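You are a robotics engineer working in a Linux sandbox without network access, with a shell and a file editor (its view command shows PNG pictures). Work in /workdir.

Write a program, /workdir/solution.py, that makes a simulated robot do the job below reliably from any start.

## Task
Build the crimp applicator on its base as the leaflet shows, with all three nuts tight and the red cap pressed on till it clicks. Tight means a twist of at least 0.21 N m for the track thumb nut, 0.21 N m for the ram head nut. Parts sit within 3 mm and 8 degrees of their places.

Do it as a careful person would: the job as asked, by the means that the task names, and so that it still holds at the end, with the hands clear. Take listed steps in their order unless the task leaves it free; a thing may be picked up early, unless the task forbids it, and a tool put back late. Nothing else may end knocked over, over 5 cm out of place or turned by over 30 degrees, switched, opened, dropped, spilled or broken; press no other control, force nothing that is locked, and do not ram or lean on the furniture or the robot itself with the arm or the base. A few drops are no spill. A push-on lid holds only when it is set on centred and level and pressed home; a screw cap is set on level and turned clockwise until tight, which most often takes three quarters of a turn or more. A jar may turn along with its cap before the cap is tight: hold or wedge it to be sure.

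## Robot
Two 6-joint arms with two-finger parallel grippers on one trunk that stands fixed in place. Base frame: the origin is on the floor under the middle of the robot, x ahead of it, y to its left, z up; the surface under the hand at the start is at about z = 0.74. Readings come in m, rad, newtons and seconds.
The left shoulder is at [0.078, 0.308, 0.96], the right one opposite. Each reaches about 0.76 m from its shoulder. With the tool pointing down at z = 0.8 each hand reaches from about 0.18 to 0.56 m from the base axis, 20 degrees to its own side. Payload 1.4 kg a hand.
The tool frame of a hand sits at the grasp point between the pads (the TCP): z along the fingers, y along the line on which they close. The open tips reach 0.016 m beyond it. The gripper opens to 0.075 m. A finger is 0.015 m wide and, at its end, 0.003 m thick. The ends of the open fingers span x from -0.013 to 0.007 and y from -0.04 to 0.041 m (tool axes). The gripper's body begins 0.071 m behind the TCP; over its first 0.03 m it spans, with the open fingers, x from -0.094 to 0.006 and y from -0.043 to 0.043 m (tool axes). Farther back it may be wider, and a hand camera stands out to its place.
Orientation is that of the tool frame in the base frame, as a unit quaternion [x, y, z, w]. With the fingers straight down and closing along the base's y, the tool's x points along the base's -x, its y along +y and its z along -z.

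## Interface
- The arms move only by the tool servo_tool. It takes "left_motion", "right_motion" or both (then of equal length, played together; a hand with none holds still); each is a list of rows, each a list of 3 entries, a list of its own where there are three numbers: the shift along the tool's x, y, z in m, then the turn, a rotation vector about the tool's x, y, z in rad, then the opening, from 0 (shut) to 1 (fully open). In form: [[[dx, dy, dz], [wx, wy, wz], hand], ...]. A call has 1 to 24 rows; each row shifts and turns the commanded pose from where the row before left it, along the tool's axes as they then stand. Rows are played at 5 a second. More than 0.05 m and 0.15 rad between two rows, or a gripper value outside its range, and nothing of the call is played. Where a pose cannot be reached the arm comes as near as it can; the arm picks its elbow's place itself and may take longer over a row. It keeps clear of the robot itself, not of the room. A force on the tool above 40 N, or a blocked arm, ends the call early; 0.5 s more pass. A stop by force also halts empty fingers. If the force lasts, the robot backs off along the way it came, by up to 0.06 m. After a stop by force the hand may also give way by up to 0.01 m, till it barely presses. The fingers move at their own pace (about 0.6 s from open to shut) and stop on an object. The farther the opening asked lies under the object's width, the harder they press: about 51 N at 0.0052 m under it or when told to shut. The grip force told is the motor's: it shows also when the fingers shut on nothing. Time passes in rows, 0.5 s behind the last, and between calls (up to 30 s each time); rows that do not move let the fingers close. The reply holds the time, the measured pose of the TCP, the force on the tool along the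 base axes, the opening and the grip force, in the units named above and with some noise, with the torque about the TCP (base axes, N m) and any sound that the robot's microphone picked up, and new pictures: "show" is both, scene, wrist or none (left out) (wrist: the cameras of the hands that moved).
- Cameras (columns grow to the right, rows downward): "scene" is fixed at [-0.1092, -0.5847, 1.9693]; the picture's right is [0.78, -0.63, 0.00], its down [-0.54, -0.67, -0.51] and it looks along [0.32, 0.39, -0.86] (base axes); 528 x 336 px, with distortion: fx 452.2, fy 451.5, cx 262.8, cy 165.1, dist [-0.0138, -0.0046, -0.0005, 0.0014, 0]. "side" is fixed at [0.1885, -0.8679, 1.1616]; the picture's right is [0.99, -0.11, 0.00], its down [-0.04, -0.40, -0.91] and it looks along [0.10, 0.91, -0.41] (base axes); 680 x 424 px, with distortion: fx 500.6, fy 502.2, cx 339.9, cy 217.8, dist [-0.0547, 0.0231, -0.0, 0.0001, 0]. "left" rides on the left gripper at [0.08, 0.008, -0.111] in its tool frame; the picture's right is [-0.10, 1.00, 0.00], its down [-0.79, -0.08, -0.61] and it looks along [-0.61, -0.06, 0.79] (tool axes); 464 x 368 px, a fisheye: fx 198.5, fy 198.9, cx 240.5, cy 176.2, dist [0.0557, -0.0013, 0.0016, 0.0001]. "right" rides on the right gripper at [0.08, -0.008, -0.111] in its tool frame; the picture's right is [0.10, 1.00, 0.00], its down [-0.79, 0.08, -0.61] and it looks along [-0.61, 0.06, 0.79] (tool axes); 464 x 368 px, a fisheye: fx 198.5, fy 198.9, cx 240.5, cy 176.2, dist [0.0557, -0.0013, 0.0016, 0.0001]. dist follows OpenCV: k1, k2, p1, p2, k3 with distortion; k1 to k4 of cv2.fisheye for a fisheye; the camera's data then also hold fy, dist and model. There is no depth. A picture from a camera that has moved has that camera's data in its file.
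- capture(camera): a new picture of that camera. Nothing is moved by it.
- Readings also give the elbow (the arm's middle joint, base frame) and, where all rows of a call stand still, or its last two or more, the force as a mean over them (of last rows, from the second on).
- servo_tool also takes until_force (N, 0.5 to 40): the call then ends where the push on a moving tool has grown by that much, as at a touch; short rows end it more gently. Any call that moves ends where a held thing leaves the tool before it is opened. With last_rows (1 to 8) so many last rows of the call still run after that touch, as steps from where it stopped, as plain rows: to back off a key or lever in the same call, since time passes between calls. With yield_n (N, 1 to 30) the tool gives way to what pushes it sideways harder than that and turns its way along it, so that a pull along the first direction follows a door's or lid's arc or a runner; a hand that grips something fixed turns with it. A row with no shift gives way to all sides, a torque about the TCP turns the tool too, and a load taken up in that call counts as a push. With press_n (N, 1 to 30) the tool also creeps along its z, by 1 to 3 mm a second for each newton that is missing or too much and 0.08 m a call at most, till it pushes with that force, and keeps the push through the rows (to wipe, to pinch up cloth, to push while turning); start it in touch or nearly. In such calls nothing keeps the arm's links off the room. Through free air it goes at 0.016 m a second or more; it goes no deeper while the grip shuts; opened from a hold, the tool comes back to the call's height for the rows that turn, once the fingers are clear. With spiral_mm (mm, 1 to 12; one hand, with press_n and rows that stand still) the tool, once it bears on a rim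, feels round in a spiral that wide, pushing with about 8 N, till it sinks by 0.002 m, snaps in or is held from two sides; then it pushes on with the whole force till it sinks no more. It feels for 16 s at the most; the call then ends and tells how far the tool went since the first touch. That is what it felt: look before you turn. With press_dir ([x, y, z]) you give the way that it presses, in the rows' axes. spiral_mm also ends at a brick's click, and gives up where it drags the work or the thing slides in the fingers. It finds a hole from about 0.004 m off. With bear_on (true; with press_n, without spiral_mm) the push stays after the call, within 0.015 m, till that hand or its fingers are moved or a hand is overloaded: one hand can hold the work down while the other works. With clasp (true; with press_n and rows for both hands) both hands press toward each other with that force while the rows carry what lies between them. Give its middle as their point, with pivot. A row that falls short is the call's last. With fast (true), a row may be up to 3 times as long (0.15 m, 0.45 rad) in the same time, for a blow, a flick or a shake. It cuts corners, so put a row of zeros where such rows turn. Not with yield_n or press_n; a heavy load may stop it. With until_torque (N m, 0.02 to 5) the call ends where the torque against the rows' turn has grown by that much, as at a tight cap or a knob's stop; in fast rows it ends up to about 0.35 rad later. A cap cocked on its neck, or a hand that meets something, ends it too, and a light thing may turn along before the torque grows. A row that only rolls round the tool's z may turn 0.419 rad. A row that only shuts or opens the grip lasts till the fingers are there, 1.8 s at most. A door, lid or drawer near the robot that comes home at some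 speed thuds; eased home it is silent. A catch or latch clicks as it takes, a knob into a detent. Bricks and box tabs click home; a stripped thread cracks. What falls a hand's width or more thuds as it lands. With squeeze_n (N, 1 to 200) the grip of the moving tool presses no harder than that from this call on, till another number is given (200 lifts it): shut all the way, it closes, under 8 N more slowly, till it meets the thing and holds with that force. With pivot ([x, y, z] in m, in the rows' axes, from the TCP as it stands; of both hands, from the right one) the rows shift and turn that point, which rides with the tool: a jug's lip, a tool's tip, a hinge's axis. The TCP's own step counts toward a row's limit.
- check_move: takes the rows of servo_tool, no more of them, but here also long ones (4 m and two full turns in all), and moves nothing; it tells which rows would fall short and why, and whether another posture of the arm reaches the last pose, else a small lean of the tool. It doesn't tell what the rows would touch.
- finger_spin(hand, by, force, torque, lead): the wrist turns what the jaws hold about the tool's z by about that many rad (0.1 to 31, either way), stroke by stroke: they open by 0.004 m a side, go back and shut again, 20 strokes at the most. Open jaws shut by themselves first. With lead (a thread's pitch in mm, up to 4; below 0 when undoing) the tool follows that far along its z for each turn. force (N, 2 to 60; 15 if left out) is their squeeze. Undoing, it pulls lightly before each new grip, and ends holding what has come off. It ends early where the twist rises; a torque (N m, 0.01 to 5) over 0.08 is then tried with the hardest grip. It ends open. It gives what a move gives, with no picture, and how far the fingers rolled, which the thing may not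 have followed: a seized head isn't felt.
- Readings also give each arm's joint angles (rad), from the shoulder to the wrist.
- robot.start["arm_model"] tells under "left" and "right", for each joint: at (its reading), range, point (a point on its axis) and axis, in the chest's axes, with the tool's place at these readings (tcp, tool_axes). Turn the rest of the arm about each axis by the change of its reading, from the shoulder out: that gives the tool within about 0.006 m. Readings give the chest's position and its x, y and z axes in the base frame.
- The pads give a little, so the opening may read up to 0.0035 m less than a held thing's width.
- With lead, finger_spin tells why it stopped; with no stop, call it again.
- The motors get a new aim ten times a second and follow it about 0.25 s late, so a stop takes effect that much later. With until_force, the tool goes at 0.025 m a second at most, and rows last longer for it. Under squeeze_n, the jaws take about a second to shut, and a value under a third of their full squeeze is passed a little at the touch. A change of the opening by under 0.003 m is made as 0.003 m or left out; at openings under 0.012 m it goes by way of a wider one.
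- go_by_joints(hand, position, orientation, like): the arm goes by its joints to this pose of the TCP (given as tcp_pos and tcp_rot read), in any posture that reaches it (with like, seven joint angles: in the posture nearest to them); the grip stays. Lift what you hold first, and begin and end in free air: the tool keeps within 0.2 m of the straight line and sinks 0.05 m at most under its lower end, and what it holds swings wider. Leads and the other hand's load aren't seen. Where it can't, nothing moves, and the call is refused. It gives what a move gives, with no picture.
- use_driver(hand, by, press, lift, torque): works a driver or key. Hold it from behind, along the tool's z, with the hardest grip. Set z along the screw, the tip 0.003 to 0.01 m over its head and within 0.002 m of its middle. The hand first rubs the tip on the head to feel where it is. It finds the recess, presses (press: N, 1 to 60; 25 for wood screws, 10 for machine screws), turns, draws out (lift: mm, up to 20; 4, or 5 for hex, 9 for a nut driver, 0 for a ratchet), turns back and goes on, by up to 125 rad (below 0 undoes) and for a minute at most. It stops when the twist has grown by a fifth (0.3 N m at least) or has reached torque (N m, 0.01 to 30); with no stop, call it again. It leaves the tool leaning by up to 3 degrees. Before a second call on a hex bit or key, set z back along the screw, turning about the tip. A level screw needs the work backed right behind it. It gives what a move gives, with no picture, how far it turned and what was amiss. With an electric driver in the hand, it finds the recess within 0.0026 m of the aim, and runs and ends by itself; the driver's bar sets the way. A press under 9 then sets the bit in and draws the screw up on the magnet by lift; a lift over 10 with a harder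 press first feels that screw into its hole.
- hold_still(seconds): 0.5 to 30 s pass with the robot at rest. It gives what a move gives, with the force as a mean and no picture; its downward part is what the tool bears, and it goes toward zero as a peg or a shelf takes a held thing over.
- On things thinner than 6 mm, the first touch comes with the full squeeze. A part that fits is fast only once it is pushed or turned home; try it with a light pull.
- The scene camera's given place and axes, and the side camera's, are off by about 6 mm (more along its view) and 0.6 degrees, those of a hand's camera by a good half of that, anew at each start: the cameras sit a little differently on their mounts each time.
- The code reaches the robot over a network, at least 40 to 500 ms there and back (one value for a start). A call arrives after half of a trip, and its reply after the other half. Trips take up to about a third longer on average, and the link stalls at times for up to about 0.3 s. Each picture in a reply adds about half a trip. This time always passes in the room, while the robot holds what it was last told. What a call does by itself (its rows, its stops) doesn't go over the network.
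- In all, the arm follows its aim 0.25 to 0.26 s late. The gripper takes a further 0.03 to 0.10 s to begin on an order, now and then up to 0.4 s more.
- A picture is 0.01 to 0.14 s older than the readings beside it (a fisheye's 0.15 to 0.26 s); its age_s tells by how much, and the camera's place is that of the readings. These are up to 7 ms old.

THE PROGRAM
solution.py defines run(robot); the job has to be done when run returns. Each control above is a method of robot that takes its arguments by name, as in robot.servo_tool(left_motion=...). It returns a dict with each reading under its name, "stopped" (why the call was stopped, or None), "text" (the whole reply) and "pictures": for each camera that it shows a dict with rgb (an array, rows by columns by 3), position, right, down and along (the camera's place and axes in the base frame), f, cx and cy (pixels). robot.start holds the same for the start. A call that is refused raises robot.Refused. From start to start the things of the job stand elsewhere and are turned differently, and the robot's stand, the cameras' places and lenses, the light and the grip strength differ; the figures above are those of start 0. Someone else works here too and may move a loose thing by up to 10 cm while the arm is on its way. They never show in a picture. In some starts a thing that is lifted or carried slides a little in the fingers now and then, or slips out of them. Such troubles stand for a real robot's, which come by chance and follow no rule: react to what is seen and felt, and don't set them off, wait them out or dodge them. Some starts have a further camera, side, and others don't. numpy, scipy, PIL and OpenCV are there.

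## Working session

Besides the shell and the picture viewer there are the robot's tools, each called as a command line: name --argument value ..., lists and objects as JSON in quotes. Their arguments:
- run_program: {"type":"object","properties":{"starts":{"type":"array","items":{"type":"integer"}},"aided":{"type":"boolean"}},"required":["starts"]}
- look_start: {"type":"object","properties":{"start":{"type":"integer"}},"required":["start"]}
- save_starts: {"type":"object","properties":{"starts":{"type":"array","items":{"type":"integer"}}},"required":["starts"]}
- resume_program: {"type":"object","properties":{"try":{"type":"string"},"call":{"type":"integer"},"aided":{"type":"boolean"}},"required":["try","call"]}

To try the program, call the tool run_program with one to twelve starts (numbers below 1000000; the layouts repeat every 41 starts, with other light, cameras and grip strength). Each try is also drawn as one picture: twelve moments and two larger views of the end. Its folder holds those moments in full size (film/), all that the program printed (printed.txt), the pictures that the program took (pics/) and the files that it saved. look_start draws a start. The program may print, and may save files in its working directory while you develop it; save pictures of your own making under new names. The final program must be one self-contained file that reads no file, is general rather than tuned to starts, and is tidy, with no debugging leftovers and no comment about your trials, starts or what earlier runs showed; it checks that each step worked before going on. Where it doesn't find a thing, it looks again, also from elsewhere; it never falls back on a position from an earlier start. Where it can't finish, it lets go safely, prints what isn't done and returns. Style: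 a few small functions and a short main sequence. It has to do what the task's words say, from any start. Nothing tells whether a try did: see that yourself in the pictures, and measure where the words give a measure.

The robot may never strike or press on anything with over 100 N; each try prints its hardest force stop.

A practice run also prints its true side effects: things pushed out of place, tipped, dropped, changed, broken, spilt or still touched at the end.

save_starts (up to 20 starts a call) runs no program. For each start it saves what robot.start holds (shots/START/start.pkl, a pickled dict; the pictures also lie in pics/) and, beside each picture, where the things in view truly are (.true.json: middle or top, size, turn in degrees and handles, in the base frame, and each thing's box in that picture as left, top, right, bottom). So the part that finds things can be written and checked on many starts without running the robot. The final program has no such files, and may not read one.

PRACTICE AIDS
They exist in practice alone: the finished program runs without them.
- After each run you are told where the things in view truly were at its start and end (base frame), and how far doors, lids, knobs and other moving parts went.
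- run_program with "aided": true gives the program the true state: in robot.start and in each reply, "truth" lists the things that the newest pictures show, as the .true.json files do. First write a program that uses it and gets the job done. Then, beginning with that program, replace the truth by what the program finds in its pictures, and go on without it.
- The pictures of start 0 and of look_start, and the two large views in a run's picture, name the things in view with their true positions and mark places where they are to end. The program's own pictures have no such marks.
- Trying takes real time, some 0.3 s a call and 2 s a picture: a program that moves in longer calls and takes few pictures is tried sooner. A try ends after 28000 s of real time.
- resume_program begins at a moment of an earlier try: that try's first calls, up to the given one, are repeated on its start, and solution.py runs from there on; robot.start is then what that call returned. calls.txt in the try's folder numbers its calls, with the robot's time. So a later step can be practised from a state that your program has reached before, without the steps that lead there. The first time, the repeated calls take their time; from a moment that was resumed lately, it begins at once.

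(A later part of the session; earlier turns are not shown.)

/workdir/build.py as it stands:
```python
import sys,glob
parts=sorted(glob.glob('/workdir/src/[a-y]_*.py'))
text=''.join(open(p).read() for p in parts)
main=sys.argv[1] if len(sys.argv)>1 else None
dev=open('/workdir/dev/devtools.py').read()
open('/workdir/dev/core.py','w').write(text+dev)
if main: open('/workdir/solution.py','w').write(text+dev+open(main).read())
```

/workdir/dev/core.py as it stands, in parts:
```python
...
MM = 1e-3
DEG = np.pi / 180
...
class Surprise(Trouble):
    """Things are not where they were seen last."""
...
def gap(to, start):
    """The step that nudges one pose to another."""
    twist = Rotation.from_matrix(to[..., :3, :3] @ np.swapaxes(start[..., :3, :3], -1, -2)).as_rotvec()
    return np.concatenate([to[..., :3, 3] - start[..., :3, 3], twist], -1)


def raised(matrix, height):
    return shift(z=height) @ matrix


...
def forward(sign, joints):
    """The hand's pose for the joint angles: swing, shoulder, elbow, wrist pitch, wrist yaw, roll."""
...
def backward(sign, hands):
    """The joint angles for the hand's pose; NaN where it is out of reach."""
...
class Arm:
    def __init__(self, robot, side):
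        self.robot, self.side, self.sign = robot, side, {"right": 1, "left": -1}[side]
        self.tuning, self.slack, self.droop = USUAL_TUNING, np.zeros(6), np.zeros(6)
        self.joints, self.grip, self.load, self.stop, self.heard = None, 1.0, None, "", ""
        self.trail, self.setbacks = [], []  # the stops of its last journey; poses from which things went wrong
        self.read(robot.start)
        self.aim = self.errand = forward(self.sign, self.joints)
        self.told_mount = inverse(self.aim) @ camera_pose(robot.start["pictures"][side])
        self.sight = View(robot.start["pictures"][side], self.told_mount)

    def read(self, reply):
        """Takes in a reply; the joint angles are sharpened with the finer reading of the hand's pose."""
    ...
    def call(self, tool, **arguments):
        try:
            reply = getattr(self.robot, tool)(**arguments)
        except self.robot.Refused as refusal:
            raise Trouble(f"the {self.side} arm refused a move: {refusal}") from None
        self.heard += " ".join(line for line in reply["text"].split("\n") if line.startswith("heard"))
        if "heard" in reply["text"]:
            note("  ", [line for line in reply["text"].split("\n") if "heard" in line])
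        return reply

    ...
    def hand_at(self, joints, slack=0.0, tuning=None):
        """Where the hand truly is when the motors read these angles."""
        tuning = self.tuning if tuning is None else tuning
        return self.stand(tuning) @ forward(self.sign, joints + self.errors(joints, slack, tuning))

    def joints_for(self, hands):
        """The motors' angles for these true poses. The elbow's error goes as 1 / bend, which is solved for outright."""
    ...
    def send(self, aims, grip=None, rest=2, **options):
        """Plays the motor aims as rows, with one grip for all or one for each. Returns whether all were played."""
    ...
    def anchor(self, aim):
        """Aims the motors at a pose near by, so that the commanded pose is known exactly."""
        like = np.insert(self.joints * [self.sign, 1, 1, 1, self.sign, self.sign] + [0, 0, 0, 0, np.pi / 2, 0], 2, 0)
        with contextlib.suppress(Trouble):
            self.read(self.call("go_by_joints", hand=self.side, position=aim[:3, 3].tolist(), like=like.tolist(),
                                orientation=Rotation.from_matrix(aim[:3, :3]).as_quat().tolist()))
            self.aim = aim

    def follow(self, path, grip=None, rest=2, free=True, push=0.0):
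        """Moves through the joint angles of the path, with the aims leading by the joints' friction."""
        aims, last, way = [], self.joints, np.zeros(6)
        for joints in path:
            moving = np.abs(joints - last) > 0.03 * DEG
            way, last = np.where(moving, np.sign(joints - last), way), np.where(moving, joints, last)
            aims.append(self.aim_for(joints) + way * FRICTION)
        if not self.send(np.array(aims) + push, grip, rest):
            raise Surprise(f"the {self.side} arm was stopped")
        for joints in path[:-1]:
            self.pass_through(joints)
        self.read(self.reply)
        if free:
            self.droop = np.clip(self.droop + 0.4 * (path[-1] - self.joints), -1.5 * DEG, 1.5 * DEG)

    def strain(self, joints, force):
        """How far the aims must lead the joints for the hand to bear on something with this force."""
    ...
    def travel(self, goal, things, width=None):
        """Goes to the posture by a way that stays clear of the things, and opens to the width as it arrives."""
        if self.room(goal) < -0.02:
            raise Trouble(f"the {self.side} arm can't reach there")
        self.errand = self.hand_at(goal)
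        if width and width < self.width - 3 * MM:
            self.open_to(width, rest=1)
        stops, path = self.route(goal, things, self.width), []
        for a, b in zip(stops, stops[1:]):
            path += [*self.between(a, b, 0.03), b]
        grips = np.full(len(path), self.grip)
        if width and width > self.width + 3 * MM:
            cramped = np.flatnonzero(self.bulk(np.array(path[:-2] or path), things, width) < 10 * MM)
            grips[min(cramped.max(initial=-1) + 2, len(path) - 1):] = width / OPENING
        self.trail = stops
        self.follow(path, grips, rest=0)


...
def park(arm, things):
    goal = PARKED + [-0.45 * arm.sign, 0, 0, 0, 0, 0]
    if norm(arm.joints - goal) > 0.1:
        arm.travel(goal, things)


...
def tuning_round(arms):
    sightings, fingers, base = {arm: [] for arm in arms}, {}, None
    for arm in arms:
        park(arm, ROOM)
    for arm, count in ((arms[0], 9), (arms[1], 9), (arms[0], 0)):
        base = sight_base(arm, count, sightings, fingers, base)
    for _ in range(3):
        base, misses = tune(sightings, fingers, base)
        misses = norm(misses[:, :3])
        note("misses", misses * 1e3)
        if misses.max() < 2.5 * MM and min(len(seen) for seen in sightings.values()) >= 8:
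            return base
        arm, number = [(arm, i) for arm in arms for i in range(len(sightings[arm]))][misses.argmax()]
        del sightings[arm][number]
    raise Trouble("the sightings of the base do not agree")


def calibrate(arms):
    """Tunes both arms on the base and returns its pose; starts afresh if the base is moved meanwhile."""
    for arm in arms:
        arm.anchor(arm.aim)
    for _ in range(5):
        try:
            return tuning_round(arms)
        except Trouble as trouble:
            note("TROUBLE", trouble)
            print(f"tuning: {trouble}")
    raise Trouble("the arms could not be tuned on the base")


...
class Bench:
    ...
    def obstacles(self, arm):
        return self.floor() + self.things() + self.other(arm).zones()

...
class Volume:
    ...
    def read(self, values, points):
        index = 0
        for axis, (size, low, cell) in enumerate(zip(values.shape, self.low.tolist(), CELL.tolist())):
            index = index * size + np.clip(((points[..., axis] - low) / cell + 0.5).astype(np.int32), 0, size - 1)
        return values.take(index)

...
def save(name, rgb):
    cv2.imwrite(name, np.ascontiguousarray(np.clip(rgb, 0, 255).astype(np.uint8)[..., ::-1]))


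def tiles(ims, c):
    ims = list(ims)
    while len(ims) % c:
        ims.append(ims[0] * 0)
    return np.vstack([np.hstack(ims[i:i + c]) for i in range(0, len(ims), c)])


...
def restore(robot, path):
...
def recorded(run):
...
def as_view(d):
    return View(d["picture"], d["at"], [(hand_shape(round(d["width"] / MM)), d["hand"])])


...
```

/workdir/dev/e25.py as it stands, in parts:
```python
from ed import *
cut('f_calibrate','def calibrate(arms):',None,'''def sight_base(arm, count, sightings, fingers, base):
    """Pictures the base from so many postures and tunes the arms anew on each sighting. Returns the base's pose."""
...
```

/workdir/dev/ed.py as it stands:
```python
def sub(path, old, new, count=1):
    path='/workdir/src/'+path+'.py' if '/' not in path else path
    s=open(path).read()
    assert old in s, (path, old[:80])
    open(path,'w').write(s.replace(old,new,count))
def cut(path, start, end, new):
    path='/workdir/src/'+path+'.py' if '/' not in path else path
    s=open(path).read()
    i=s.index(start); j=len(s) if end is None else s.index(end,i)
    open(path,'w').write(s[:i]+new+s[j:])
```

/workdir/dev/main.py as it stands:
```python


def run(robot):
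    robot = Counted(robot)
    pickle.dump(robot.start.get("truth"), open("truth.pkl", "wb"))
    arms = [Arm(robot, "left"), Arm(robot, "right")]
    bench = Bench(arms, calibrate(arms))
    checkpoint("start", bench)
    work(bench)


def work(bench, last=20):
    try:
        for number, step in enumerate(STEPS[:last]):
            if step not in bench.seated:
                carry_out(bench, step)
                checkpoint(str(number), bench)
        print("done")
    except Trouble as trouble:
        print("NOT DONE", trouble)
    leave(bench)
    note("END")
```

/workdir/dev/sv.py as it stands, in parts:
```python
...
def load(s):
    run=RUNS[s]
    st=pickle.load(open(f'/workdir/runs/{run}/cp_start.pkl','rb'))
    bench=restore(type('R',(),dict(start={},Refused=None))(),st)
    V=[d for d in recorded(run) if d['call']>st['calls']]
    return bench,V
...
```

```bash
cd /workdir/dev; cat > t73.py <<'E'
from t37 import *
import glob,sys
np.set_printoptions(precision=0,suppress=True,linewidth=250)
for d in sorted(glob.glob(f'/workdir/runs/{sys.argv[1]}_*')):
  rows=[[],[]]
  for k in ['start']+list(range(20)):
    try: b=restore(Rb,f'{d}/cp_{k}.pkl')
    except Exception: continue
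    for i,a in enumerate(b.arms):
      rows[i].append(gap(forward(a.sign,a.joints+a.droop),forward(a.sign,a.joints))[:3]/MM)
  for i in (0,1): print(d.split('/')[-1][4:],'LR'[i],' '.join('%d,%d,%d'%tuple(np.round(r)) for r in rows[i][::2]))
E
OMP_NUM_THREADS=1 python t73.py 058
```

```text
start150 L -1,0,-1 0,0,-1 0,0,4 -1,-1,-3 0,-1,2 -2,-2,0 -2,-1,0 3,0,3 1,1,3 1,1,3 1,1,3
start150 R -1,-1,-1 1,0,3 -1,-1,0 1,0,2 0,-1,1 0,-1,1 0,-1,1 0,0,1 0,0,1 -1,-1,4 0,0,4
start152 L 0,0,0 1,0,1 4,-1,7 3,-1,1 2,-1,3 2,1,0 3,0,0 2,-2,7 1,0,2 -2,-1,5 -2,-1,5
start152 R 0,0,0 3,1,2 -1,1,1 -1,1,1 -1,1,1 -1,1,1 -1,1,1 -2,0,0 1,1,3 1,0,2 1,0,2
start154 L 1,0,3 0,1,-1 -1,-1,-1 -1,-1,3 3,2,5 0,2,3 -1,2,1 1,0,1 1,0,1 1,0,1 1,0,1
start154 R 0,-1,0 1,2,2 0,0,2 0,0,2 0,0,2 0,0,2 0,0,2 2,0,5 3,0,4 3,0,7 3,-1,6
start156 L 1,0,1 1,0,0 2,-3,1 2,-3,-1 3,-4,3 1,-1,-2 0,-2,-2 0,-1,5 0,0,-2 1,0,0 2,0,-1
start156 R 2,0,1 1,1,4 2,-1,4 2,-1,4 2,-1,4 2,-1,4 2,-1,4 -1,-1,4 2,-2,5 2,-2,5 3,-5,5
start158 L 0,2,0 0,2,0 1,1,1 4,0,2 7,0,2 3,1,0 3,1,0 1,-2,2 2,0,-1 2,0,-1 0,0,-3
start158 R -1,0,0 3,2,2 1,0,0 1,0,0 1,0,0 1,0,0 1,0,0 2,2,0 1,2,3 3,3,6 1,1,3
start160 L 1,0,1 2,-1,2 4,-1,2 3,-1,2 3,-1,0 3,1,0 1,-1,1 0,-1,2 0,-1,2 0,-1,2 0,-1,2
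start160 R 1,0,0 0,1,1 -1,0,1 0,0,-1 0,0,-1 0,0,-1 0,1,-1 0,1,3 -2,-3,1 -1,0,2 0,-1,3
start162 L 0,1,0 2,1,3 2,-1,4 0,-1,3 2,-1,1 0,-1,2 -2,-2,0 0,-2,3 0,-2,0 1,0,4 0,1,2
start162 R 0,0,-2 0,0,-1 0,-1,-1 0,-1,-1 0,-1,-1 0,-1,-1 0,-1,-1 0,-1,0 1,-1,5 -2,-2,2 0,-2,2
start164 L 0,0,0 0,-1,1 1,-2,4 0,0,3 0,1,6 0,-1,5 0,-1,2 2,0,3 2,0,1 2,0,1 2,0,1
start164 R 0,0,-1 1,0,4 -1,0,0 -1,0,0 -1,0,0 -1,0,0 -1,0,0 -4,2,0 -3,-2,4 -2,-3,5 -1,0,5
start174 L 0,0,1 2,0,1 3,0,3 2,2,2 -1,0,-3 3,1,2 1,0,0 0,0,-2 0,0,-2 1,-1,1 -1,2,0
start174 R 1,0,0 0,1,2 1,-1,0 1,-1,0 1,-1,0 1,-1,0 1,-1,0 1,-2,0 1,-2,0 1,-2,-4 0,-2,-4
start96 L -1,-1,0 0,-2,3 0,-4,5 0,-4,3 0,-2,8 0,-3,5 0,-3,4 1,0,0 0,0,0 2,1,0 2,1,0
start96 R 1,0,0 1,0,0 0,0,0 0,0,0 0,0,0 0,0,0 0,0,0 1,0,2 1,2,4 1,3,7 0,2,6
```

```bash
cd /workdir; grep -E "STEP|peck|plan" runs/058_start164/log.txt | sed -n '/STEP 13/,$p' | cut -c1-130 | head -40; cd dev; cat > t74.py <<'E'
from t37 import *
np.set_printoptions(precision=2,suppress=True,linewidth=250)
ds=list(recorded('058_start164'))
print(ds[0].keys())
for d in ds[-14:]: print(d.get('call'), d['side'], d['joints'], d['width'])
ims=[cv2.resize(np.array(as_view(d).image),None,fx=1,fy=1) for d in ds[-9:-3]]
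save('/workdir/v/a.png',tiles(ims,3))
E
OMP_NUM_THREADS=1 python t74.py
```

```text
 977 STEP 13 ram attempt 0
 993 plan ram share 0.0 lean 0 13.0 [('right', 6, 2, 90.0, 0, [0.31, 0.04, 0.75], [0.0, 1.0, 0.1]), ('left', 5, 2, -67.5, 0, [0.47
1019 plan ram share 0.0 lean 0 7.6 [('left', 5, 2, -67.5, 0, [0.47, -0.03, 0.78], [0.0, 0.0, 1.0])]
1037   peck aim [ 0.01 -0.04 -0.22] got [ 0.17  0.82 -0.38] h -8.8 F [ 0.2 -2.  -2.2]
1046 STEP 14 wire crimper attempt 0
1054 plan wire crimper share 0.0 lean 0 2.8 [('right', 0, 1, -7.5, 0, [0.43, -0.03, 0.8], [0.0, 0.0, 1.0])]
1070   peck aim [-0.04 -0.1   0.15] got [4.8  0.04 0.26] h -1.4 F [ 0.2 -0.6  5.9]
1073   peck aim [-0.04 -0.1   0.15] got [-0.01 -1.45 -0.03] h -9.4 F [-1.  -2.7 -0.2]
1082 STEP 15 insulation crimper attempt 0
1088 plan insulation crimper share 0.0 lean 0 2.3 [('right', 1, 1, -7.5, 0, [0.41, -0.03, 0.8], [0.0, 0.0, 1.0])]
1103   peck aim [-0.12  0.05 -0.04] got [ 2.39 -2.32 -0.4 ] h -11.3 F [-0.4  0.   0. ]
1111 STEP 16 wire dial attempt 0
1120 plan wire dial share 0.0 lean 0 2.5 [('right', 0, 0, -15.0, 0, [0.47, -0.03, 0.84], [0.0, 0.0, 1.0])]
1135   peck aim [-0.04 -0.02  0.  ] got [ 2.02 -0.26 -0.04] h 0.0 F [-0.5  0.6  4.6]
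1138   peck aim [-0.27 -0.14  0.  ] got [ 1.47  0.18 -0.18] h 0.1 F [ 0.4 -1.3  5.9]
1140   peck aim [-0.48 -0.15  0.  ] got [ 1.11 -0.57 -0.2 ] h 0.1 F [-1.9 -1.6  5.3]
1143   peck aim [-0.63 -0.16  0.  ] got [-0.6  -0.31 -0.07] h -13.2 F [0.8 0.2 2.4]
1150 STEP 17 insulation dial attempt 0
1158 plan insulation dial share 0.0 lean 0 3.2 [('right', 0, 0, 7.5, 0, [0.47, -0.03, 0.85], [0.0, 0.0, 1.0])]
1172   peck aim [-0.03 -0.02  0.  ] got [ 1.67 -3.32 -0.18] h -13.8 F [1.8 0.9 2.9]
1179 STEP 18 guard attempt 0
1187 plan guard share 0.0 lean 0 5.3 [('right', 0, 1, 0.0, 0, [0.39, -0.03, 0.76], [0.0, 0.0, 1.0])]
1205   peck aim [ 0.05 -0.18 -0.05] got [ 3.45 -0.7  -0.11] h 0.3 F [-0.8 -1.5  5.1]
1208   peck aim [ 0.05 -0.18 -0.05] got [-0.1  -1.69  0.07] h -9.5 F [ 0.  -0.3  0.1]
1218 STEP 19 head nut attempt 0
1225 plan head nut share 0.0 lean 0 1.3 [('right', 0, 2, 15.0, 0, [0.47, -0.03, 0.86], [0.0, 0.0, 1.0])]
1239   peck aim [-0.04 -0.09  0.  ] got [ 5.04 -5.35 -0.2 ] h -1.5 F [-0.7 -1.5  4.5]
1242   peck aim [-0.04 -0.09  0.  ] got [ 1.42 -0.97 -0.  ] h -1.9 F [-4.  -1.5  3.6]
1246   peck aim [-0.14  0.11  0.  ] got [ 0.38 -0.26  0.09] h -1.6 F [-3.  -1.2  3.7]
1250   peck aim [-0.38  0.34  0.  ] got [0.54 0.11 0.15] h -1.5 F [ 0.5 -1.   5.9]
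1254   peck aim [-0.73  0.35  0.  ] got [-0.95  0.07  0.02] h -1.6 F [-1.2 -1.3  4.4]
1258   peck aim [-0.57  1.05  0.  ] got [-1.1   0.31  0.01] h -1.5 F [-0.9 -0.5  4.5]
1261   peck aim [-0.05 -1.43  0.  ] got [-1.13 -1.    0.13] h -1.7 F [-1.1 -1.3  4.3]
1265   peck aim [-0.14  1.44  0.  ] got [-0.11  0.94  0.09] h -1.7 F [ 0.  -0.1  4.3]
1272   peck aim [ 0.23 -0.75  0.  ] got [ 2.01 -3.83 -0.04] h -1.6 F [-1.4 -1.   4. ]
1276   peck aim [ 0.23 -0.75  0.  ] got [ 1.65 -2.87 -0.23] h -1.5 F [-1.6 -1.2  4.1]
1280   peck aim [ 0.18 -0.72  0.  ] got [ 0.81 -1.64  0.05] h -6.0 F [ 0.6 -1.8  3.5]
1294 STEP 19 head nut attempt 1
1312 STEP 19 head nut attempt 2
dict_keys(['call', 'side', 'picture', 'at', 'hand', 'width', 'truth', 'load'])Traceback (most recent call last):
  File "/workdir/dev/t74.py", line 5, in <module>
    for d in ds[-14:]: print(d.get('call'), d['side'], d['joints'], d['width'])
                                                       ~^^^^^^^^^^
KeyError: 'joints'
```

```bash
cd /workdir; sed -n '/STEP 11/,/STEP 13/p' runs/058_start164/log.txt | grep -v "stroke\|held\|slid\| base \|reach" | cut -c1-150; sed -n '/STEP 1 /,/STEP 3 /p' runs/058_start164/log.txt | grep "peck\|plan\|stop\|rake"| cut -c1-150; cd dev; cat > t74.py <<'E'
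from t37 import *
np.set_printoptions(precision=2,suppress=True,linewidth=250)
for k in ['start']+list(range(14)):
    b=restore(Rb,f'/workdir/runs/058_start164/cp_{k}.pkl'); a=b.arms[1]
    print(k,'droop',a.droop/DEG,'aim-joints',(backward(a.sign,a.aim)-a.joints)/DEG, 'joints',a.joints)
E
OMP_NUM_THREADS=1 python t74.py
```

```text
 737 STEP 11 thumb nut attempt 0
 742   choices 22 [(1.6, 0.49, 0.77, 'L', 0), (1.59, 0.48, 0.78, 'L', 0), (1.55, 0.49, 0.77, 'L', 0), (1.54, 0.49, 0.77, 'L', 0)]
 742   examined thumb nut 0.49 like 0.77 192 moved 0.4 True 
 744 plan thumb nut share 0.0 lean 0 0.5 [('left', 0, 2, 0.0, 0, [0.42, 0.1, 0.8], [0.0, 0.0, 1.0])]
 747   hover 0.65 like 0.86 89 [ 1.22 -0.39 -0.   -0.    0.    0.  ]
 749   shut [ 0.4  -1.26 -0.57  0.31  0.04 -0.06] width 26.8 of 27.5
 751   lifted [-0.73  0.59 35.37  0.22  0.07  0.02] [ 0.3  0.7 -1.1] w 26.8
 757   peck aim [ 0.02 -0.12  0.  ] got [ 0.19  1.02 -0.21] h -5.7 F [-0.8 -0.2  4.4]
 758   depth by camera 5.0
 761 screw left 239.99999999999997 435.0 tilt 0.0
 840 stopped: stopped in row 3 (left hand): the torque grew by the amount asked; the commanded pose is now the measured one []
 846 stopped: stopped in row 4 (left hand): the torque grew by the amount asked; the commanded pose is now the measured one []
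 852 stopped: stopped in row 6 (left hand): the torque grew by the amount asked; the commanded pose is now the measured one []
 855   seat 88 [-0.04  0.03  0.08  0.51 -0.08 -0.  ] like 0.57 [0.39 0.2  0.16 0.14 0.16 0.11]
 856 CHECKPOINT 11 457
 856 STEP 12 thumb nut attempt 0
 862   choices 20 [(1.24, 0.46, 0.73, 'f', 36), (1.21, 0.45, 0.73, 'f', 36), (1.16, 0.34, 0.72, 'f', 30), (1.16, 0.33, 0.72, 'f', 30)]
 862   examined thumb nut 0.46 like 0.73 189 moved 1.0 False 
 865 plan thumb nut share 0.0 lean 0 1.5 [('right', 0, 2, 15.0, 0, [0.42, 0.04, 0.8], [0.0, 0.0, 1.0])]
 871   hover 0.45 like 0.67 79 [-1.26  0.11  0.56  2.72 -0.17 -0.36]
 874   shut [ 0.62 -1.96 -2.16 -0.07  0.17  0.2 ] width 26.1 of 27.5
 877   lifted [-0.58 -1.07 32.63 -0.51  0.41  0.09] [-0.8 -0.4 -0.9] w 26.0
 885   peck aim [ 0.01 -0.04  0.  ] got [0.03 0.04 0.04] h -6.4 F [0.9 1.  3.8]
 887   depth by camera 5.6
 891 screw left 225.0 420.0 tilt 0.0
 966 stopped: stopped in row 4 (left hand): the torque grew by the amount asked; the commanded pose is now the measured one []
 970 stopped: stopped in row 3 (left hand): the torque grew by the amount asked; the commanded pose is now the measured one []
 974 stopped: stopped in row 3 (left hand): the torque grew by the amount asked; the commanded pose is now the measured one []
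 977   seat 89 [ 0.    0.04  0.2  -0.39  1.4  -0.  ] like 0.39 [0.34 0.22 0.14 0.17 0.17 0.12]
 977 CHECKPOINT 12 519
 977 STEP 13 ram attempt 0
 307 rake right [ 0. 55.  0.] tilt [0. 0.] 0.003 [-0.  0.]
 335 plan wire anvil share 0.0 lean 0 15.7 [('right', 1, 0, 90.0, 0, [0.29, -0.37, 0.75], [-1.0, 0.0, 0.0]), ('right', 1, 0, -60.0, 0, [0.43, -0.03, 0
 366 plan wire anvil share 0.0 lean 0 9.5 [('right', 1, 0, -60.0, 0, [0.43, -0.03, 0.76], [0.0, 0.0, 1.0])]
 392   peck aim [ 0.06  0.04 -0.04] got [ 3.05 -1.02 -0.36] h -0.2 F [ 0.  -0.5  4. ]
 394   peck aim [ 0.06  0.04 -0.04] got [-0.8  -2.24 -0.01] h -5.4 F [2.4 0.8 1.3]
 409 plan insulation anvil share 0.0 lean 0 1.3 [('right', 0, 1, 0.0, 0, [0.41, -0.03, 0.76], [0.0, 0.0, 1.0])]
 425   peck aim [-0.03 -0.07  0.15] got [ 0.86 -0.84  0.23] h -1.7 F [-1.5 -0.8  4.3]
 427   peck aim [-0.19  0.32  0.14] got [-0.97 -0.01 -0.02] h -10.8 F [-0.3  1.   1.3]
start droop [ 0.02 -0.    0.13 -0.07  0.    0.09] aim-joints [-0.2  -0.73  0.77  0.09 -0.42 -0.29] joints [-0.45  0.1   1.61  1.42  0.01  0.01]
0 droop [-0.07  0.01  0.02  0.12 -0.15 -0.08] aim-joints [-0.33 -0.53  0.19  0.54 -0.47 -0.63] joints [-0.45  0.09  1.62  1.41  0.    0.01]
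1 droop [-0.03 -0.46  0.24 -0.5   0.35 -0.05] aim-joints [ 0.49 -0.85  0.63  0.2   0.55  0.25] joints [ 0.89  0.53  2.28 -0.48  0.73  0.58]
2 droop [-0.07 -0.52  0.34  0.02  0.28 -0.19] aim-joints [-0.19 -1.59  0.41 -0.05  0.09 -0.31] joints [ 0.72  0.93  1.11  1.14 -0.02 -0.85]
3 droop [-0.14 -0.21  0.25  0.    0.   -0.46] aim-joints [-0.42 -0.55  0.46  0.19 -0.17 -0.66] joints [-0.45  0.09  1.62  1.42  0.01  0.01]
4 droop [-0.14 -0.21  0.25  0.    0.   -0.46] aim-joints [-0.42 -0.55  0.46  0.19 -0.17 -0.66] joints [-0.45  0.09  1.62  1.42  0.01  0.01]
5 droop [-0.14 -0.21  0.25  0.    0.   -0.46] aim-joints [-0.42 -0.55  0.46  0.19 -0.17 -0.66] joints [-0.45  0.09  1.62  1.42  0.01  0.01]
6 droop [-0.14 -0.21  0.25  0.    0.   -0.46] aim-joints [-0.42 -0.55  0.46  0.19 -0.17 -0.66] joints [-0.45  0.09  1.62  1.42  0.01  0.01]
7 droop [-0.14 -0.21  0.25  0.    0.   -0.46] aim-joints [-0.42 -0.55  0.46  0.19 -0.17 -0.66] joints [-0.45  0.09  1.62  1.42  0.01  0.01]
8 droop [-0.14 -0.21  0.25  0.    0.   -0.46] aim-joints [-0.42 -0.55  0.46  0.19 -0.17 -0.66] joints [-0.45  0.09  1.62  1.42  0.01  0.01]
9 droop [-0.14 -0.21  0.25  0.    0.   -0.46] aim-joints [-0.42 -0.55  0.46  0.19 -0.17 -0.66] joints [-0.45  0.09  1.62  1.42  0.01  0.01]
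10 droop [-0.14 -0.21  0.25  0.    0.   -0.46] aim-joints [-0.42 -0.55  0.46  0.19 -0.17 -0.66] joints [-0.45  0.09  1.62  1.42  0.01  0.01]
11 droop [-0.14 -0.21  0.25  0.    0.   -0.46] aim-joints [-0.42 -0.55  0.46  0.19 -0.17 -0.66] joints [-0.45  0.09  1.62  1.42  0.01  0.01]
12 droop [ 0.04 -0.83  0.98 -0.26  0.03 -0.28] aim-joints [-0.61 -1.1   0.54  0.54  0.29 -0.84] joints [-0.44  0.08  1.64  1.4  -0.    0.01]
13 droop [ 0.15 -1.02  1.03 -0.2   0.24 -0.09] aim-joints [-0.6  -1.37  0.66  0.5   0.57 -0.31] joints [-0.43  0.09  1.64  1.41 -0.    0.01]
```

```bash
cd /workdir; cat > dev/m_exp.py <<'E'


def run(robot):
    bench = restore(robot, "/workdir/runs/058_start164/cp_18.pkl")
    arm = bench.arms[1]
    def probe(name):
        aim0 = backward(arm.sign, arm.aim)
        got = []
        for d in (1, -1):
            way = d * np.array([1.5, -2, -1.5, 1.5, 1.5, 1.5]) * DEG
            arm.send([aim0 + way, aim0 + way, aim0 + way / 2, aim0 + way / 4, aim0], rest=3)
            arm.read(arm.reply)
            got.append(arm.joints - aim0)
        mean = np.mean(got, 0)
        print(name, "at", aim0, "bias", mean / DEG, "mm", gap(forward(arm.sign, aim0 + mean), arm.aim)[:3] / MM, "friction", (got[0] - got[1]) / 2 / DEG)
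    far = arm.joints_for(raised(arm.hand, 0.05))
    arm.travel(far, bench.obstacles(arm))
    probe("far")
    park(arm, bench.obstacles(arm))
    probe("parked")
    arm.anchor(arm.aim)
    probe("parked, anchored")
    arm.travel(far, bench.obstacles(arm))
    probe("far again")
    arm.anchor(arm.aim)
    probe("far, anchored")
E
python build.py dev/m_exp.py
```

```text
(no output)
```

resume_program --try "058_start164" --call 682 --aided true

```text
start 164: the program ran to its end; ended at 1541 s after 15 calls; force stops 0; side effects: none; picture: runs/059_start164/film.png
truly, at the start (base frame, m): applicator base middle [0.435, 0.02, 0.778], turned -90.0 degrees; track spacer middle [0.285, 0.26, 0.756], turned -90.0 degrees; drag washer middle [0.361, 0.272, 0.752], turned 148.0 degrees; track spacer middle [0.355, 0.213, 0.756], turned -45.0 degrees; drag washer middle [0.251, 0.209, 0.752], turned 81.0 degrees; feed track middle [0.266, 0.334, 0.753], turned 31.0 degrees; strip guide middle [0.36, 0.355, 0.752], turned -90.0 degrees; pivot bush middle [0.477, 0.26, 0.754], turned -90.0 degrees; feed lever middle [0.431, 0.416, 0.753], turned -139.0 degrees; applicator ram middle [0.387, -0.196, 0.761], turned -66.0 degrees; wire anvil middle [0.429, -0.166, 0.761], turned -96.0 degrees; wire crimper middle [0.477, -0.265, 0.779], turned -90.0 degrees; insulation anvil middle [0.252, -0.327, 0.761], turned -137.0 degrees; insulation crimper middle [0.477, -0.335, 0.779], turned -90.0 degrees; wire dial middle [0.293, -0.138, 0.753], turned -130.0 degrees; insulation dial middle [0.26, -0.205, 0.753], turned 51.0 degrees
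truly, at the end (base frame, m): applicator base middle [0.435, 0.02, 0.778], turned -90.0 degrees; track spacer middle [0.419, 0.04, 0.766], turned 166.0 degrees; drag washer middle [0.419, 0.04, 0.794], turned 36.0 degrees; track spacer middle [0.419, 0.1, 0.766], turned 27.0 degrees; drag washer middle [0.42, 0.101, 0.794], turned -149.0 degrees; feed track middle [0.419, 0.059, 0.779], turned -90.0 degrees; strip guide middle [0.42, 0.071, 0.786], turned 90.0 degrees; pivot bush middle [0.47, 0.09, 0.764], turned 54.0 degrees; feed lever middle [0.47, 0.063, 0.775], turned -90.0 degrees; applicator ram middle [0.439, -0.03, 0.824], turned -90.0 degrees; wire anvil middle [0.432, -0.03, 0.773], turned 90.0 degrees; wire crimper middle [0.431, -0.03, 0.826], turned -90.0 degrees; insulation anvil middle [0.41, -0.03, 0.773], turned -90.0 degrees; insulation crimper middle [0.41, -0.03, 0.826], turned -90.0 degrees; wire dial middle [0.466, -0.03, 0.847], turned 128.0 degrees; insulation dial middle [0.465, -0.03, 0.857], turned -42.0 degrees
far at [ 0.76  0.78  0.93  1.44 -0.01 -0.84] bias [-0.35  2.13 -3.41  1.16 -0.34  0.13] mm [ 5.8   3.32 -1.66] friction [ 0.26 -0.86  0.2  -0.15  0.37  0.27]
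parked at [-0.45  0.06  1.65  1.4   0.01 -0.  ] bias [ 0.75  0.46  0.48 -0.63 -0.25  1.15] mm [ 3.2   3.87 -4.08] friction [ 0.2  -0.52 -0.32  0.18  0.36  0.31]
parked, anchored at [-0.45  0.06  1.65  1.4   0.01 -0.  ] bias [-0.08  0.02  0.15 -0.13  0.02 -0.02] mm [-0.2  -0.39 -0.7 ] friction [ 0.22 -0.73 -0.11  0.03  0.37  0.27]
far again at [ 0.75  0.81  0.92  1.44 -0.01 -0.84] bias [-0.12  0.15  0.3  -0.19 -0.14 -0.11] mm [ 0.01 -0.74 -2.4 ] friction [ 0.26 -0.69 -0.29  0.11  0.45  0.28]
far, anchored at [ 0.75  0.81  0.92  1.44 -0.01 -0.84] bias [-0.06  0.18 -0.12  0.09 -0.1   0.07] mm [-0.02 -0.15 -0.79] friction [ 0.2  -0.95 -0.04 -0.03  0.4   0.2 ]
```

```bash
cd /workdir/dev; cat > e26.py <<'E'
from ed import *
sub('e_arm','''        self.trail, self.setbacks = [], []  # the stops of its last journey; poses from which things went wrong
''','''        self.trail, self.setbacks = [], []  # the stops of its last journey; poses from which things went wrong
        self.adrift = np.inf                # the calls since the commanded pose was last known exactly
''')
sub('e_arm','''        self.heard += " ".join''','''        self.adrift += 1
        self.heard += " ".join''')
sub('e_arm','''            self.aim = aim

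''','''            self.aim, self.adrift = aim, 0

''')
sub('e_arm','''        self.errand = self.hand_at(goal)
''','''        self.errand = self.hand_at(goal)
        if self.adrift > 6:
            self.anchor(self.aim)
''')
sub('e_arm','''        self.read(self.reply)
        if free:
''','''        self.read(self.reply)
        if self.load and self.width < 2 * MM:
            raise Surprise(f"the {self.load.kind.name} has left the fingers")
        if free:
''')
sub('f_calibrate','''    for arm in arms:
        arm.anchor(arm.aim)
    for _ in range(5):''','''    for _ in range(5):''')
E
python e26.py; sed -n 60,100p devtools.py; cd ..; grep -B7 -A9 "TROUBLE no grasp" runs/058_start154/log.txt | cut -c1-220; grep -B32 -A3 "TROUBLE the feed lever" runs/058_start162/log.txt | grep -v " base \|slid" | cut -c1-200
```

```text
    state = dict(calls=robot.calls, pics=getattr(robot, "pics", None) or {s: robot.start["pictures"][s] for s in ("left", "right")}, arms=[{k: v for k, v in a.__dict__.items() if k not in ("robot", "reply", "load", "sight")} for a in bench.arms],
                 base=bench.base, first_base=bench.first_base, boards=bench.boards, loose=[(p.kind.name, p.at, p.merit) for p in bench.loose],
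                 seated=[STEPS.index(s) for s in bench.seated], stale=bench.stale)
    if state["pics"]["left"]["rgb"].size > 10:
        state["pics"] = {s: dict(p, rgb=np.zeros_like(p["rgb"])[:1, :1], shape=p["rgb"].shape) for s, p in state["pics"].items()}
    pickle.dump(state, open(f"cp_{name}.pkl", "wb"))
    note("CHECKPOINT", name, robot.calls)


def restore(robot, path):
    state = pickle.load(open(path, "rb")) if isinstance(path, str) else path
    robot = Counted(robot, state["calls"])
    robot.pics = state.get("pics") or {s: pickle.load(open("/workdir/shots/37/start.pkl", "rb"))["pictures"][s] for s in ("left", "right")}
    arms = []
    for d in state["arms"]:
        a = Arm.__new__(Arm); a.heard = ""; a.trail, a.setbacks, a.errand = [], [], np.eye(4); a.__dict__.update(d, robot=robot, load=None, reply=robot.start); arms.append(a)
        pic = robot.pics[a.side]
        a.sight = View(dict(pic, rgb=np.zeros(pic.get("shape", pic["rgb"].shape), np.uint8)), a.told_mount)
    bench = Bench(arms, state["first_base"])
    kinds = {s.kind.name: s.kind for s in STEPS}
    bench.base, bench.boards, bench.stale = state["base"], state["boards"], state.get("stale", False)
    bench.loose = [Part(kinds[n], at, *(rest or [1.0])) for n, at, *rest in state["loose"]]
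    bench.seated = [STEPS[i] for i in state["seated"]]
    return bench


def note_parts(bench, parts=None):
    note("parts", " | ".join("%s %.2f %s t%.0f" % (p.kind.name, p.merit, str((carry(inverse(bench.first_base), p.centre)[:2] / MM).round().astype(int).tolist()).replace(" ", ""),
                                                    np.arccos(np.clip(p.at[2, 2], -1, 1)) / DEG) for p in parts or bench.loose))


def truth_note(bench, arm, kind, at):
    same = [t for t in getattr(arm, "truth", None) or [] if kind.name.split()[-1] in t["name"] and kind.name.split()[0] in t["name"]]
    if not same:
        return ""
    t = min(same, key=lambda t: norm(np.array(t["centre"]) - kind.centre(at)))
    return "TRUTH d %s tilt %s/%.0f" % (((kind.centre(at) - t["centre"]) / MM).round(1), t.get("tilt"), np.arccos(np.clip(at[2, 2], -1, 1)) / DEG)


def mmdeg(step):
    return np.r_[step[:3] / MM, step[3:] / DEG]
 681   press 8 [-1.44  0.21 -0.05] h -1.1 F [-2.   0.3  8.4]
 684   base 0.54 299 [-0.03  0.71  0.36 -0.13 -0.23  0.  ]
 684   seat 43 [ 0.11  0.05  0.31 -0.84  0.04 -0.  ] like 0.74 [0.41 0.42 0.38 0.33 0.21]
 684 CHECKPOINT 6 335
 684 STEP 7 feed track attempt 0
 693   choices 42 [(1.41, 0.31, 0.73, 'L', 0), (1.38, 0.32, 0.7, 'L', 0), (1.38, 0.44, 0.72, 'f', 14), (1.37, 0.43, 0.72, 'f', 16)]
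 693   examined feed track 0.31 like 0.73 215 moved 5.8 True TRUTH d [ 0.7  1.5 -4.9] tilt 11/0
 694 TROUBLE no grasp takes the feed track to its place 
 694 STEP 7 feed track attempt 1
 701   choices 6 [(1.44, 0.47, 0.79, 'f', 13), (1.4, 0.49, 0.81, 'f', 12), (1.16, 0.28, 0.62, 'L', 0), (0.98, 0.34, 0.55, 'f', 9)]
 701   examined feed track 0.47 like 0.79 228 moved 2.6 False TRUTH d [ 1.9  1.3 -2.3] tilt 11/13
 702 plan feed track share 0.0 lean 0 1.8 [('left', 1, 1, 0.0, 0, [0.47, 0.07, 0.78], [0.0, 0.0, 1.0])]
 706   hover 0.41 like 0.80 105 [ 0.04  0.27 -1.98 -0.45 -0.18  0.48]
 707    reach [ 0.49  0.98 -1.94 -0.08  0.08  0.21] [-1.7  0.   7.6]
 708    reach [ 0.33  0.8  -1.89 -0.22  0.17  0.19] [-2.9 -0.3  6.8]
 708    reach [ 0.52  1.13 -1.79 -0.16  0.22  0.  ] [-2.   0.3 11.3]
 709    touched [-0.75 -1.09 -3.39  0.15 -0.07  0.08] [ 0.5 -0.1 -1.2]
 500   depth by camera 0.2
 502   peck aim [ 0.03 -1.15 -0.16] got [-1.89 -0.91 -0.2 ] h -2.2 F [-2.5 -0.1  3.8]
 506   held 0.38 like 0.72 82 [-0.1  -0.02  0.03  0.07  0.12 -0.  ]
 506   TRUE error [0.74 0.1  0.34]
 506   depth by camera -0.3
 508   peck aim [ 0.03 -1.15 -0.16] got [-0.77 -1.73 -0.25] h -1.9 F [-0.9  0.1  4. ]
 510   peck aim [ 0.48 -0.48  0.14] got [-0.83 -0.49  0.2 ] h -2.1 F [-1.  -0.6  4.4]
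 512   held 0.39 like 0.72 81 [-0.01  0.01 -0.02 -0.08  0.27 -0.05]
 512   TRUE error [ 0.44  1.09 -0.18]
 512   depth by camera 0.2
 515   peck aim [ 0.7  -0.14  0.07] got [ 0.42 -0.47 -0.2 ] h -3.3 F [-0.5 -0.5  5.1]
 518   held 0.43 like 0.72 81 [ 0.03  0.04 -0.02 -0.03  0.04 -0.01]
 518   TRUE error [0.72 1.14 0.93]
 518   depth by camera 1.1
 520   peck aim [0.7  1.33 0.07] got [-1.02  2.06  0.15] h -2.0 F [-3.1  0.7  3.5]
 522   peck aim [ 0.54 -2.45 -0.02] got [ 0.01 -1.97 -0.11] h -3.2 F [-1.5  0.7  3.5]
 525   held 0.41 like 0.72 81 [ 0.02 -0.04  0.04  0.06  0.15  0.05]
 526   TRUE error [0.48 0.11 1.46]
 526   depth by camera 0.6
 528   peck aim [ 1.43  1.36 -0.02] got [ 0.16  1.46 -0.06] h -1.9 F [-1.9  0.8  4.3]
 529 TROUBLE the feed lever does not go in 
 529 STEP 3 feed lever attempt 1
 533   held 0.42 like 0.74 80 [-0.4   0.11  0.89 -0.15 -0.04 -0.06]
```

```bash
cd /workdir; sed -i 's/a.trail, a.setbacks, a.errand = \[\], \[\], np.eye(4);/a.trail, a.setbacks, a.errand, a.adrift = [], [], np.eye(4), 9;/' dev/devtools.py; python build.py dev/main.py; sed -n '/STEP 3 feed/,/CHECKPOINT 3/p' runs/058_start162/log.txt | grep  "plan\|shut\|peck\|STEP\|lower\|set down\|seat\|lifted" | cut -c1-170
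```

```text
 414 STEP 3 feed lever attempt 0
 424 plan feed lever share 0.0 lean 0 1.5 [('left', 0, 1, 157.5, 0, [0.52, 0.11, 0.77], [0.0, 0.0, 1.0])]
 432   shut [-0.76  1.27 -1.89 -0.07 -0.11  0.18] width 19.1 of 20.0
 435   lifted [-1.55 -0.38 28.44 -0.11  0.78  0.03] [-0.5  0.4 -2.4] w 19.1
 443   peck aim [ 0.01  0.01 -0.22] got [ 0.05 -1.01 -0.23] h -1.4 F [ 0.5 -0.8  5.5]
 445   peck aim [0.06 0.58 0.08] got [ 0.49 -0.19 -0.02] h -2.7 F [ 1.2 -0.9  3.6]
 450   peck aim [-0.22  0.78  0.11] got [-0.98  1.46  0.01] h -1.7 F [-2.9  0.6  4. ]
 451   peck aim [-0.08  0.57  0.05] got [-0.3   0.42 -0.07] h -1.7 F [-0.1  0.4  5.9]
 453   peck aim [-0.42 -1.42 -0.36] got [-0.25 -1.54 -0.3 ] h -3.1 F [-0.5  0.4  5.4]
 457   peck aim [ 0.54  1.22 -0.14] got [ 0.24  0.98 -0.23] h -1.5 F [1.6 1.  5.2]
 459   peck aim [ 0.36  1.82 -0.1 ] got [-0.52  2.26 -0.22] h -1.8 F [-1.7 -0.5  6.1]
 461   peck aim [-0.51 -1.72  0.03] got [ 0.15 -1.35 -0.01] h -2.9 F [-0.4 -0.8  5. ]
 468   peck aim [-0.26 -0.07 -0.08] got [-2.3  -0.52 -0.29] h -2.1 F [-3.   0.3  3.7]
 472   peck aim [0.09 0.18 0.16] got [-0.57 -0.11  0.21] h -1.8 F [-1.9  0.   4. ]
 474   peck aim [ 0.53  0.74 -0.02] got [-1.17  0.99 -0.16] h -2.3 F [-3.1  0.2  4.4]
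 477   peck aim [ 0.81  0.66 -0.08] got [ 0.62  0.07 -0.02] h -1.8 F [ 0.6 -1.   4.3]
 479   peck aim [ 0.51  1.97 -0.28] got [ 0.54  2.91 -0.31] h -1.9 F [-0.5  0.   4.7]
 481   peck aim [-0.09 -1.98 -0.39] got [-1.79 -1.77 -0.33] h -1.9 F [-1.7  0.7  4.1]
 482   peck aim [ 0.11 -2.6  -0.17] got [ 2.02 -2.49 -0.28] h -2.1 F [-1.1  0.3  5. ]
 487   peck aim [-0.24 -2.43  0.  ] got [-0.85 -1.13  0.16] h -2.2 F [-1.  -0.5  3.9]
 498   peck aim [ 0.24  0.67 -0.15] got [ 0.03  0.8  -0.39] h -2.1 F [-1.3 -1.6  4.8]
 502   peck aim [ 0.03 -1.15 -0.16] got [-1.89 -0.91 -0.2 ] h -2.2 F [-2.5 -0.1  3.8]
 508   peck aim [ 0.03 -1.15 -0.16] got [-0.77 -1.73 -0.25] h -1.9 F [-0.9  0.1  4. ]
 510   peck aim [ 0.48 -0.48  0.14] got [-0.83 -0.49  0.2 ] h -2.1 F [-1.  -0.6  4.4]
 515   peck aim [ 0.7  -0.14  0.07] got [ 0.42 -0.47 -0.2 ] h -3.3 F [-0.5 -0.5  5.1]
 520   peck aim [0.7  1.33 0.07] got [-1.02  2.06  0.15] h -2.0 F [-3.1  0.7  3.5]
 522   peck aim [ 0.54 -2.45 -0.02] got [ 0.01 -1.97 -0.11] h -3.2 F [-1.5  0.7  3.5]
 528   peck aim [ 1.43  1.36 -0.02] got [ 0.16  1.46 -0.06] h -1.9 F [-1.9  0.8  4.3]
 529 STEP 3 feed lever attempt 1
 536   set down [-1.2   1.02  0.27 -0.    0.35  0.06] [1.  1.4 4.8]
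 544 plan feed lever share 0.0 lean 0 1.5 [('left', 0, 1, 7.5, 0, [0.52, 0.11, 0.77], [0.0, 0.0, 1.0])]
 551   shut [ 0.69  0.59 -1.44  0.11 -0.26  0.15] width 19.3 of 20.0
 554   lifted [-0.84  0.21 32.71  0.21  0.19  0.01] [ 0.5  0.3 -1.6] w 19.3
 562   peck aim [ 0.   -0.07 -0.16] got [-1.68  1.55 -0.3 ] h -14.6 F [-2.2 -0.8 -0.4]
 563   lower [-1.25  0.63 -0.57] h -2.1 F [-3.6  1.1  4.4]
 566   seat 103 [-0.22  0.14  0.71 -0.34  0.86 -0.63] like 0.86 [0.52 0.49 0.48 0.38 0.34 0.34 0.3  0.3  0.28]
```

```bash
cd /workdir/dev; sed -n 100,146p devtools.py; cat > t75.py <<'E'
from t37 import *
import glob,sys
for run in sorted(glob.glob('/workdir/runs/05[158]_*')+glob.glob('/workdir/runs/04[89]_*')):
    out=[]
    for d in recorded(run.split('/')[-1]):
        if d['load'] and d['load'][0]=='feed lever':
            t=[t for t in d['truth'] or [] if t['name']=='feed lever']
            if t:
                at=d['hand']@d['load'][1]
                a=np.degrees(np.arctan2(at[1,1],at[0,1]))
                k=[k for k in t[0] if 'turn' in k or 'yaw' in k][0]
                out.append(int(round(((a-t[0][k]+90)%360-90)/180)))
    print(run.split('/')[-1][:3],run.split('t')[-1],''.join(map(str,out)),end=' | ')
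E
OMP_NUM_THREADS=1 python t75.py
```

```text
    return np.r_[step[:3] / MM, step[3:] / DEG]


IMS = []


def show(view, shape, at, more=(), half=None):
    half = half or max(0.03, 0.6 * norm(np.ptp(shape.bounds, axis=0)))
    IMS.append(closeup(view, carry(at, shape.bounds.mean(0)), half, [(shape, at), *more], 240))
    if "runs" in os.getcwd():
        save("sheet%d.png" % ((len(IMS) - 1) // 24), tiles(IMS[(len(IMS) - 1) // 24 * 24:], 6))


def record(arm, reply):
    arm.truth = reply.get("truth")
    if "runs" in os.getcwd() and hasattr(arm.robot, "calls"):
        picture = dict(reply["pictures"][arm.side])
        picture["rgb"] = cv2.imencode(".png", picture["rgb"])[1]
        with open("views.pkl", "ab") as f:
            pickle.dump(dict(call=arm.robot.calls, side=arm.side, picture=picture, at=arm.hand @ arm.mount, hand=arm.hand, width=arm.width, truth=reply.get("truth"),
                             load=arm.load and (arm.load.kind.name, arm.load.in_hand)), f)


def recorded(run):
    out = []
    with open(f"/workdir/runs/{run}/views.pkl", "rb") as f:
        while True:
            try:
                d = pickle.load(f)
            except EOFError:
                return out
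            d["picture"]["rgb"] = cv2.imdecode(d["picture"]["rgb"], 1)
            out.append(d)


def as_view(d):
    return View(d["picture"], d["at"], [(hand_shape(round(d["width"] / MM)), d["hand"])])


def held_truth(arm, base):
    truth, kind = getattr(arm, "truth", None) or [], arm.load.kind
    tb = [t for t in truth if "base" in t["name"]]
    same = [t for t in truth if kind.name.split()[-1] in t["name"] and kind.name.split()[0] in t["name"]]
    if tb and same:
        tb = shift(*tb[0]["centre"][:2], TABLE_Z) @ turn("z", (tb[0]["yaw"] + 90) * DEG)
        mine = kind.centre(inverse(base) @ arm.hand @ arm.load.in_hand)
        note("  TRUE error", min((mine - carry(inverse(tb), np.array(t["centre"])) for t in same), key=norm) / MM)
048 112 111111 | 048 13 1111111111 | 048 16 111 | 048 23 111 | 048 34 1111111 | 048 7  | 048 8 111 | 048 81 1111 | 049 25 111 | 049 27 11111 | 049 41 111 | 049 42 111 | 049 44 111 | 049 46 111 | 049 47  | 049 7 111111111 | 051 65 11111 | 051 69 111 | 051 70 111 | 051 72 111 | 051 76 111 | 051 77 1111111 | 051 79 1111 | 051 80 11111 | 055 102 00111 | 055 103 1111111 | 055 124 111 | 055 127 111 | 055 132 111111 | 055 133 1111111 | 055 143 11111 | 055 144 11111 | 055 86 111 | 055 96  | 058 150 11111 | 058 152 111 | 058 154 111111 | 058 156 11111 | 058 158 111 | 058 160 111 | 058 162 000000000000000000111 | 058 164 111 | 058 174 1111111 | 058 96 111 | 
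```

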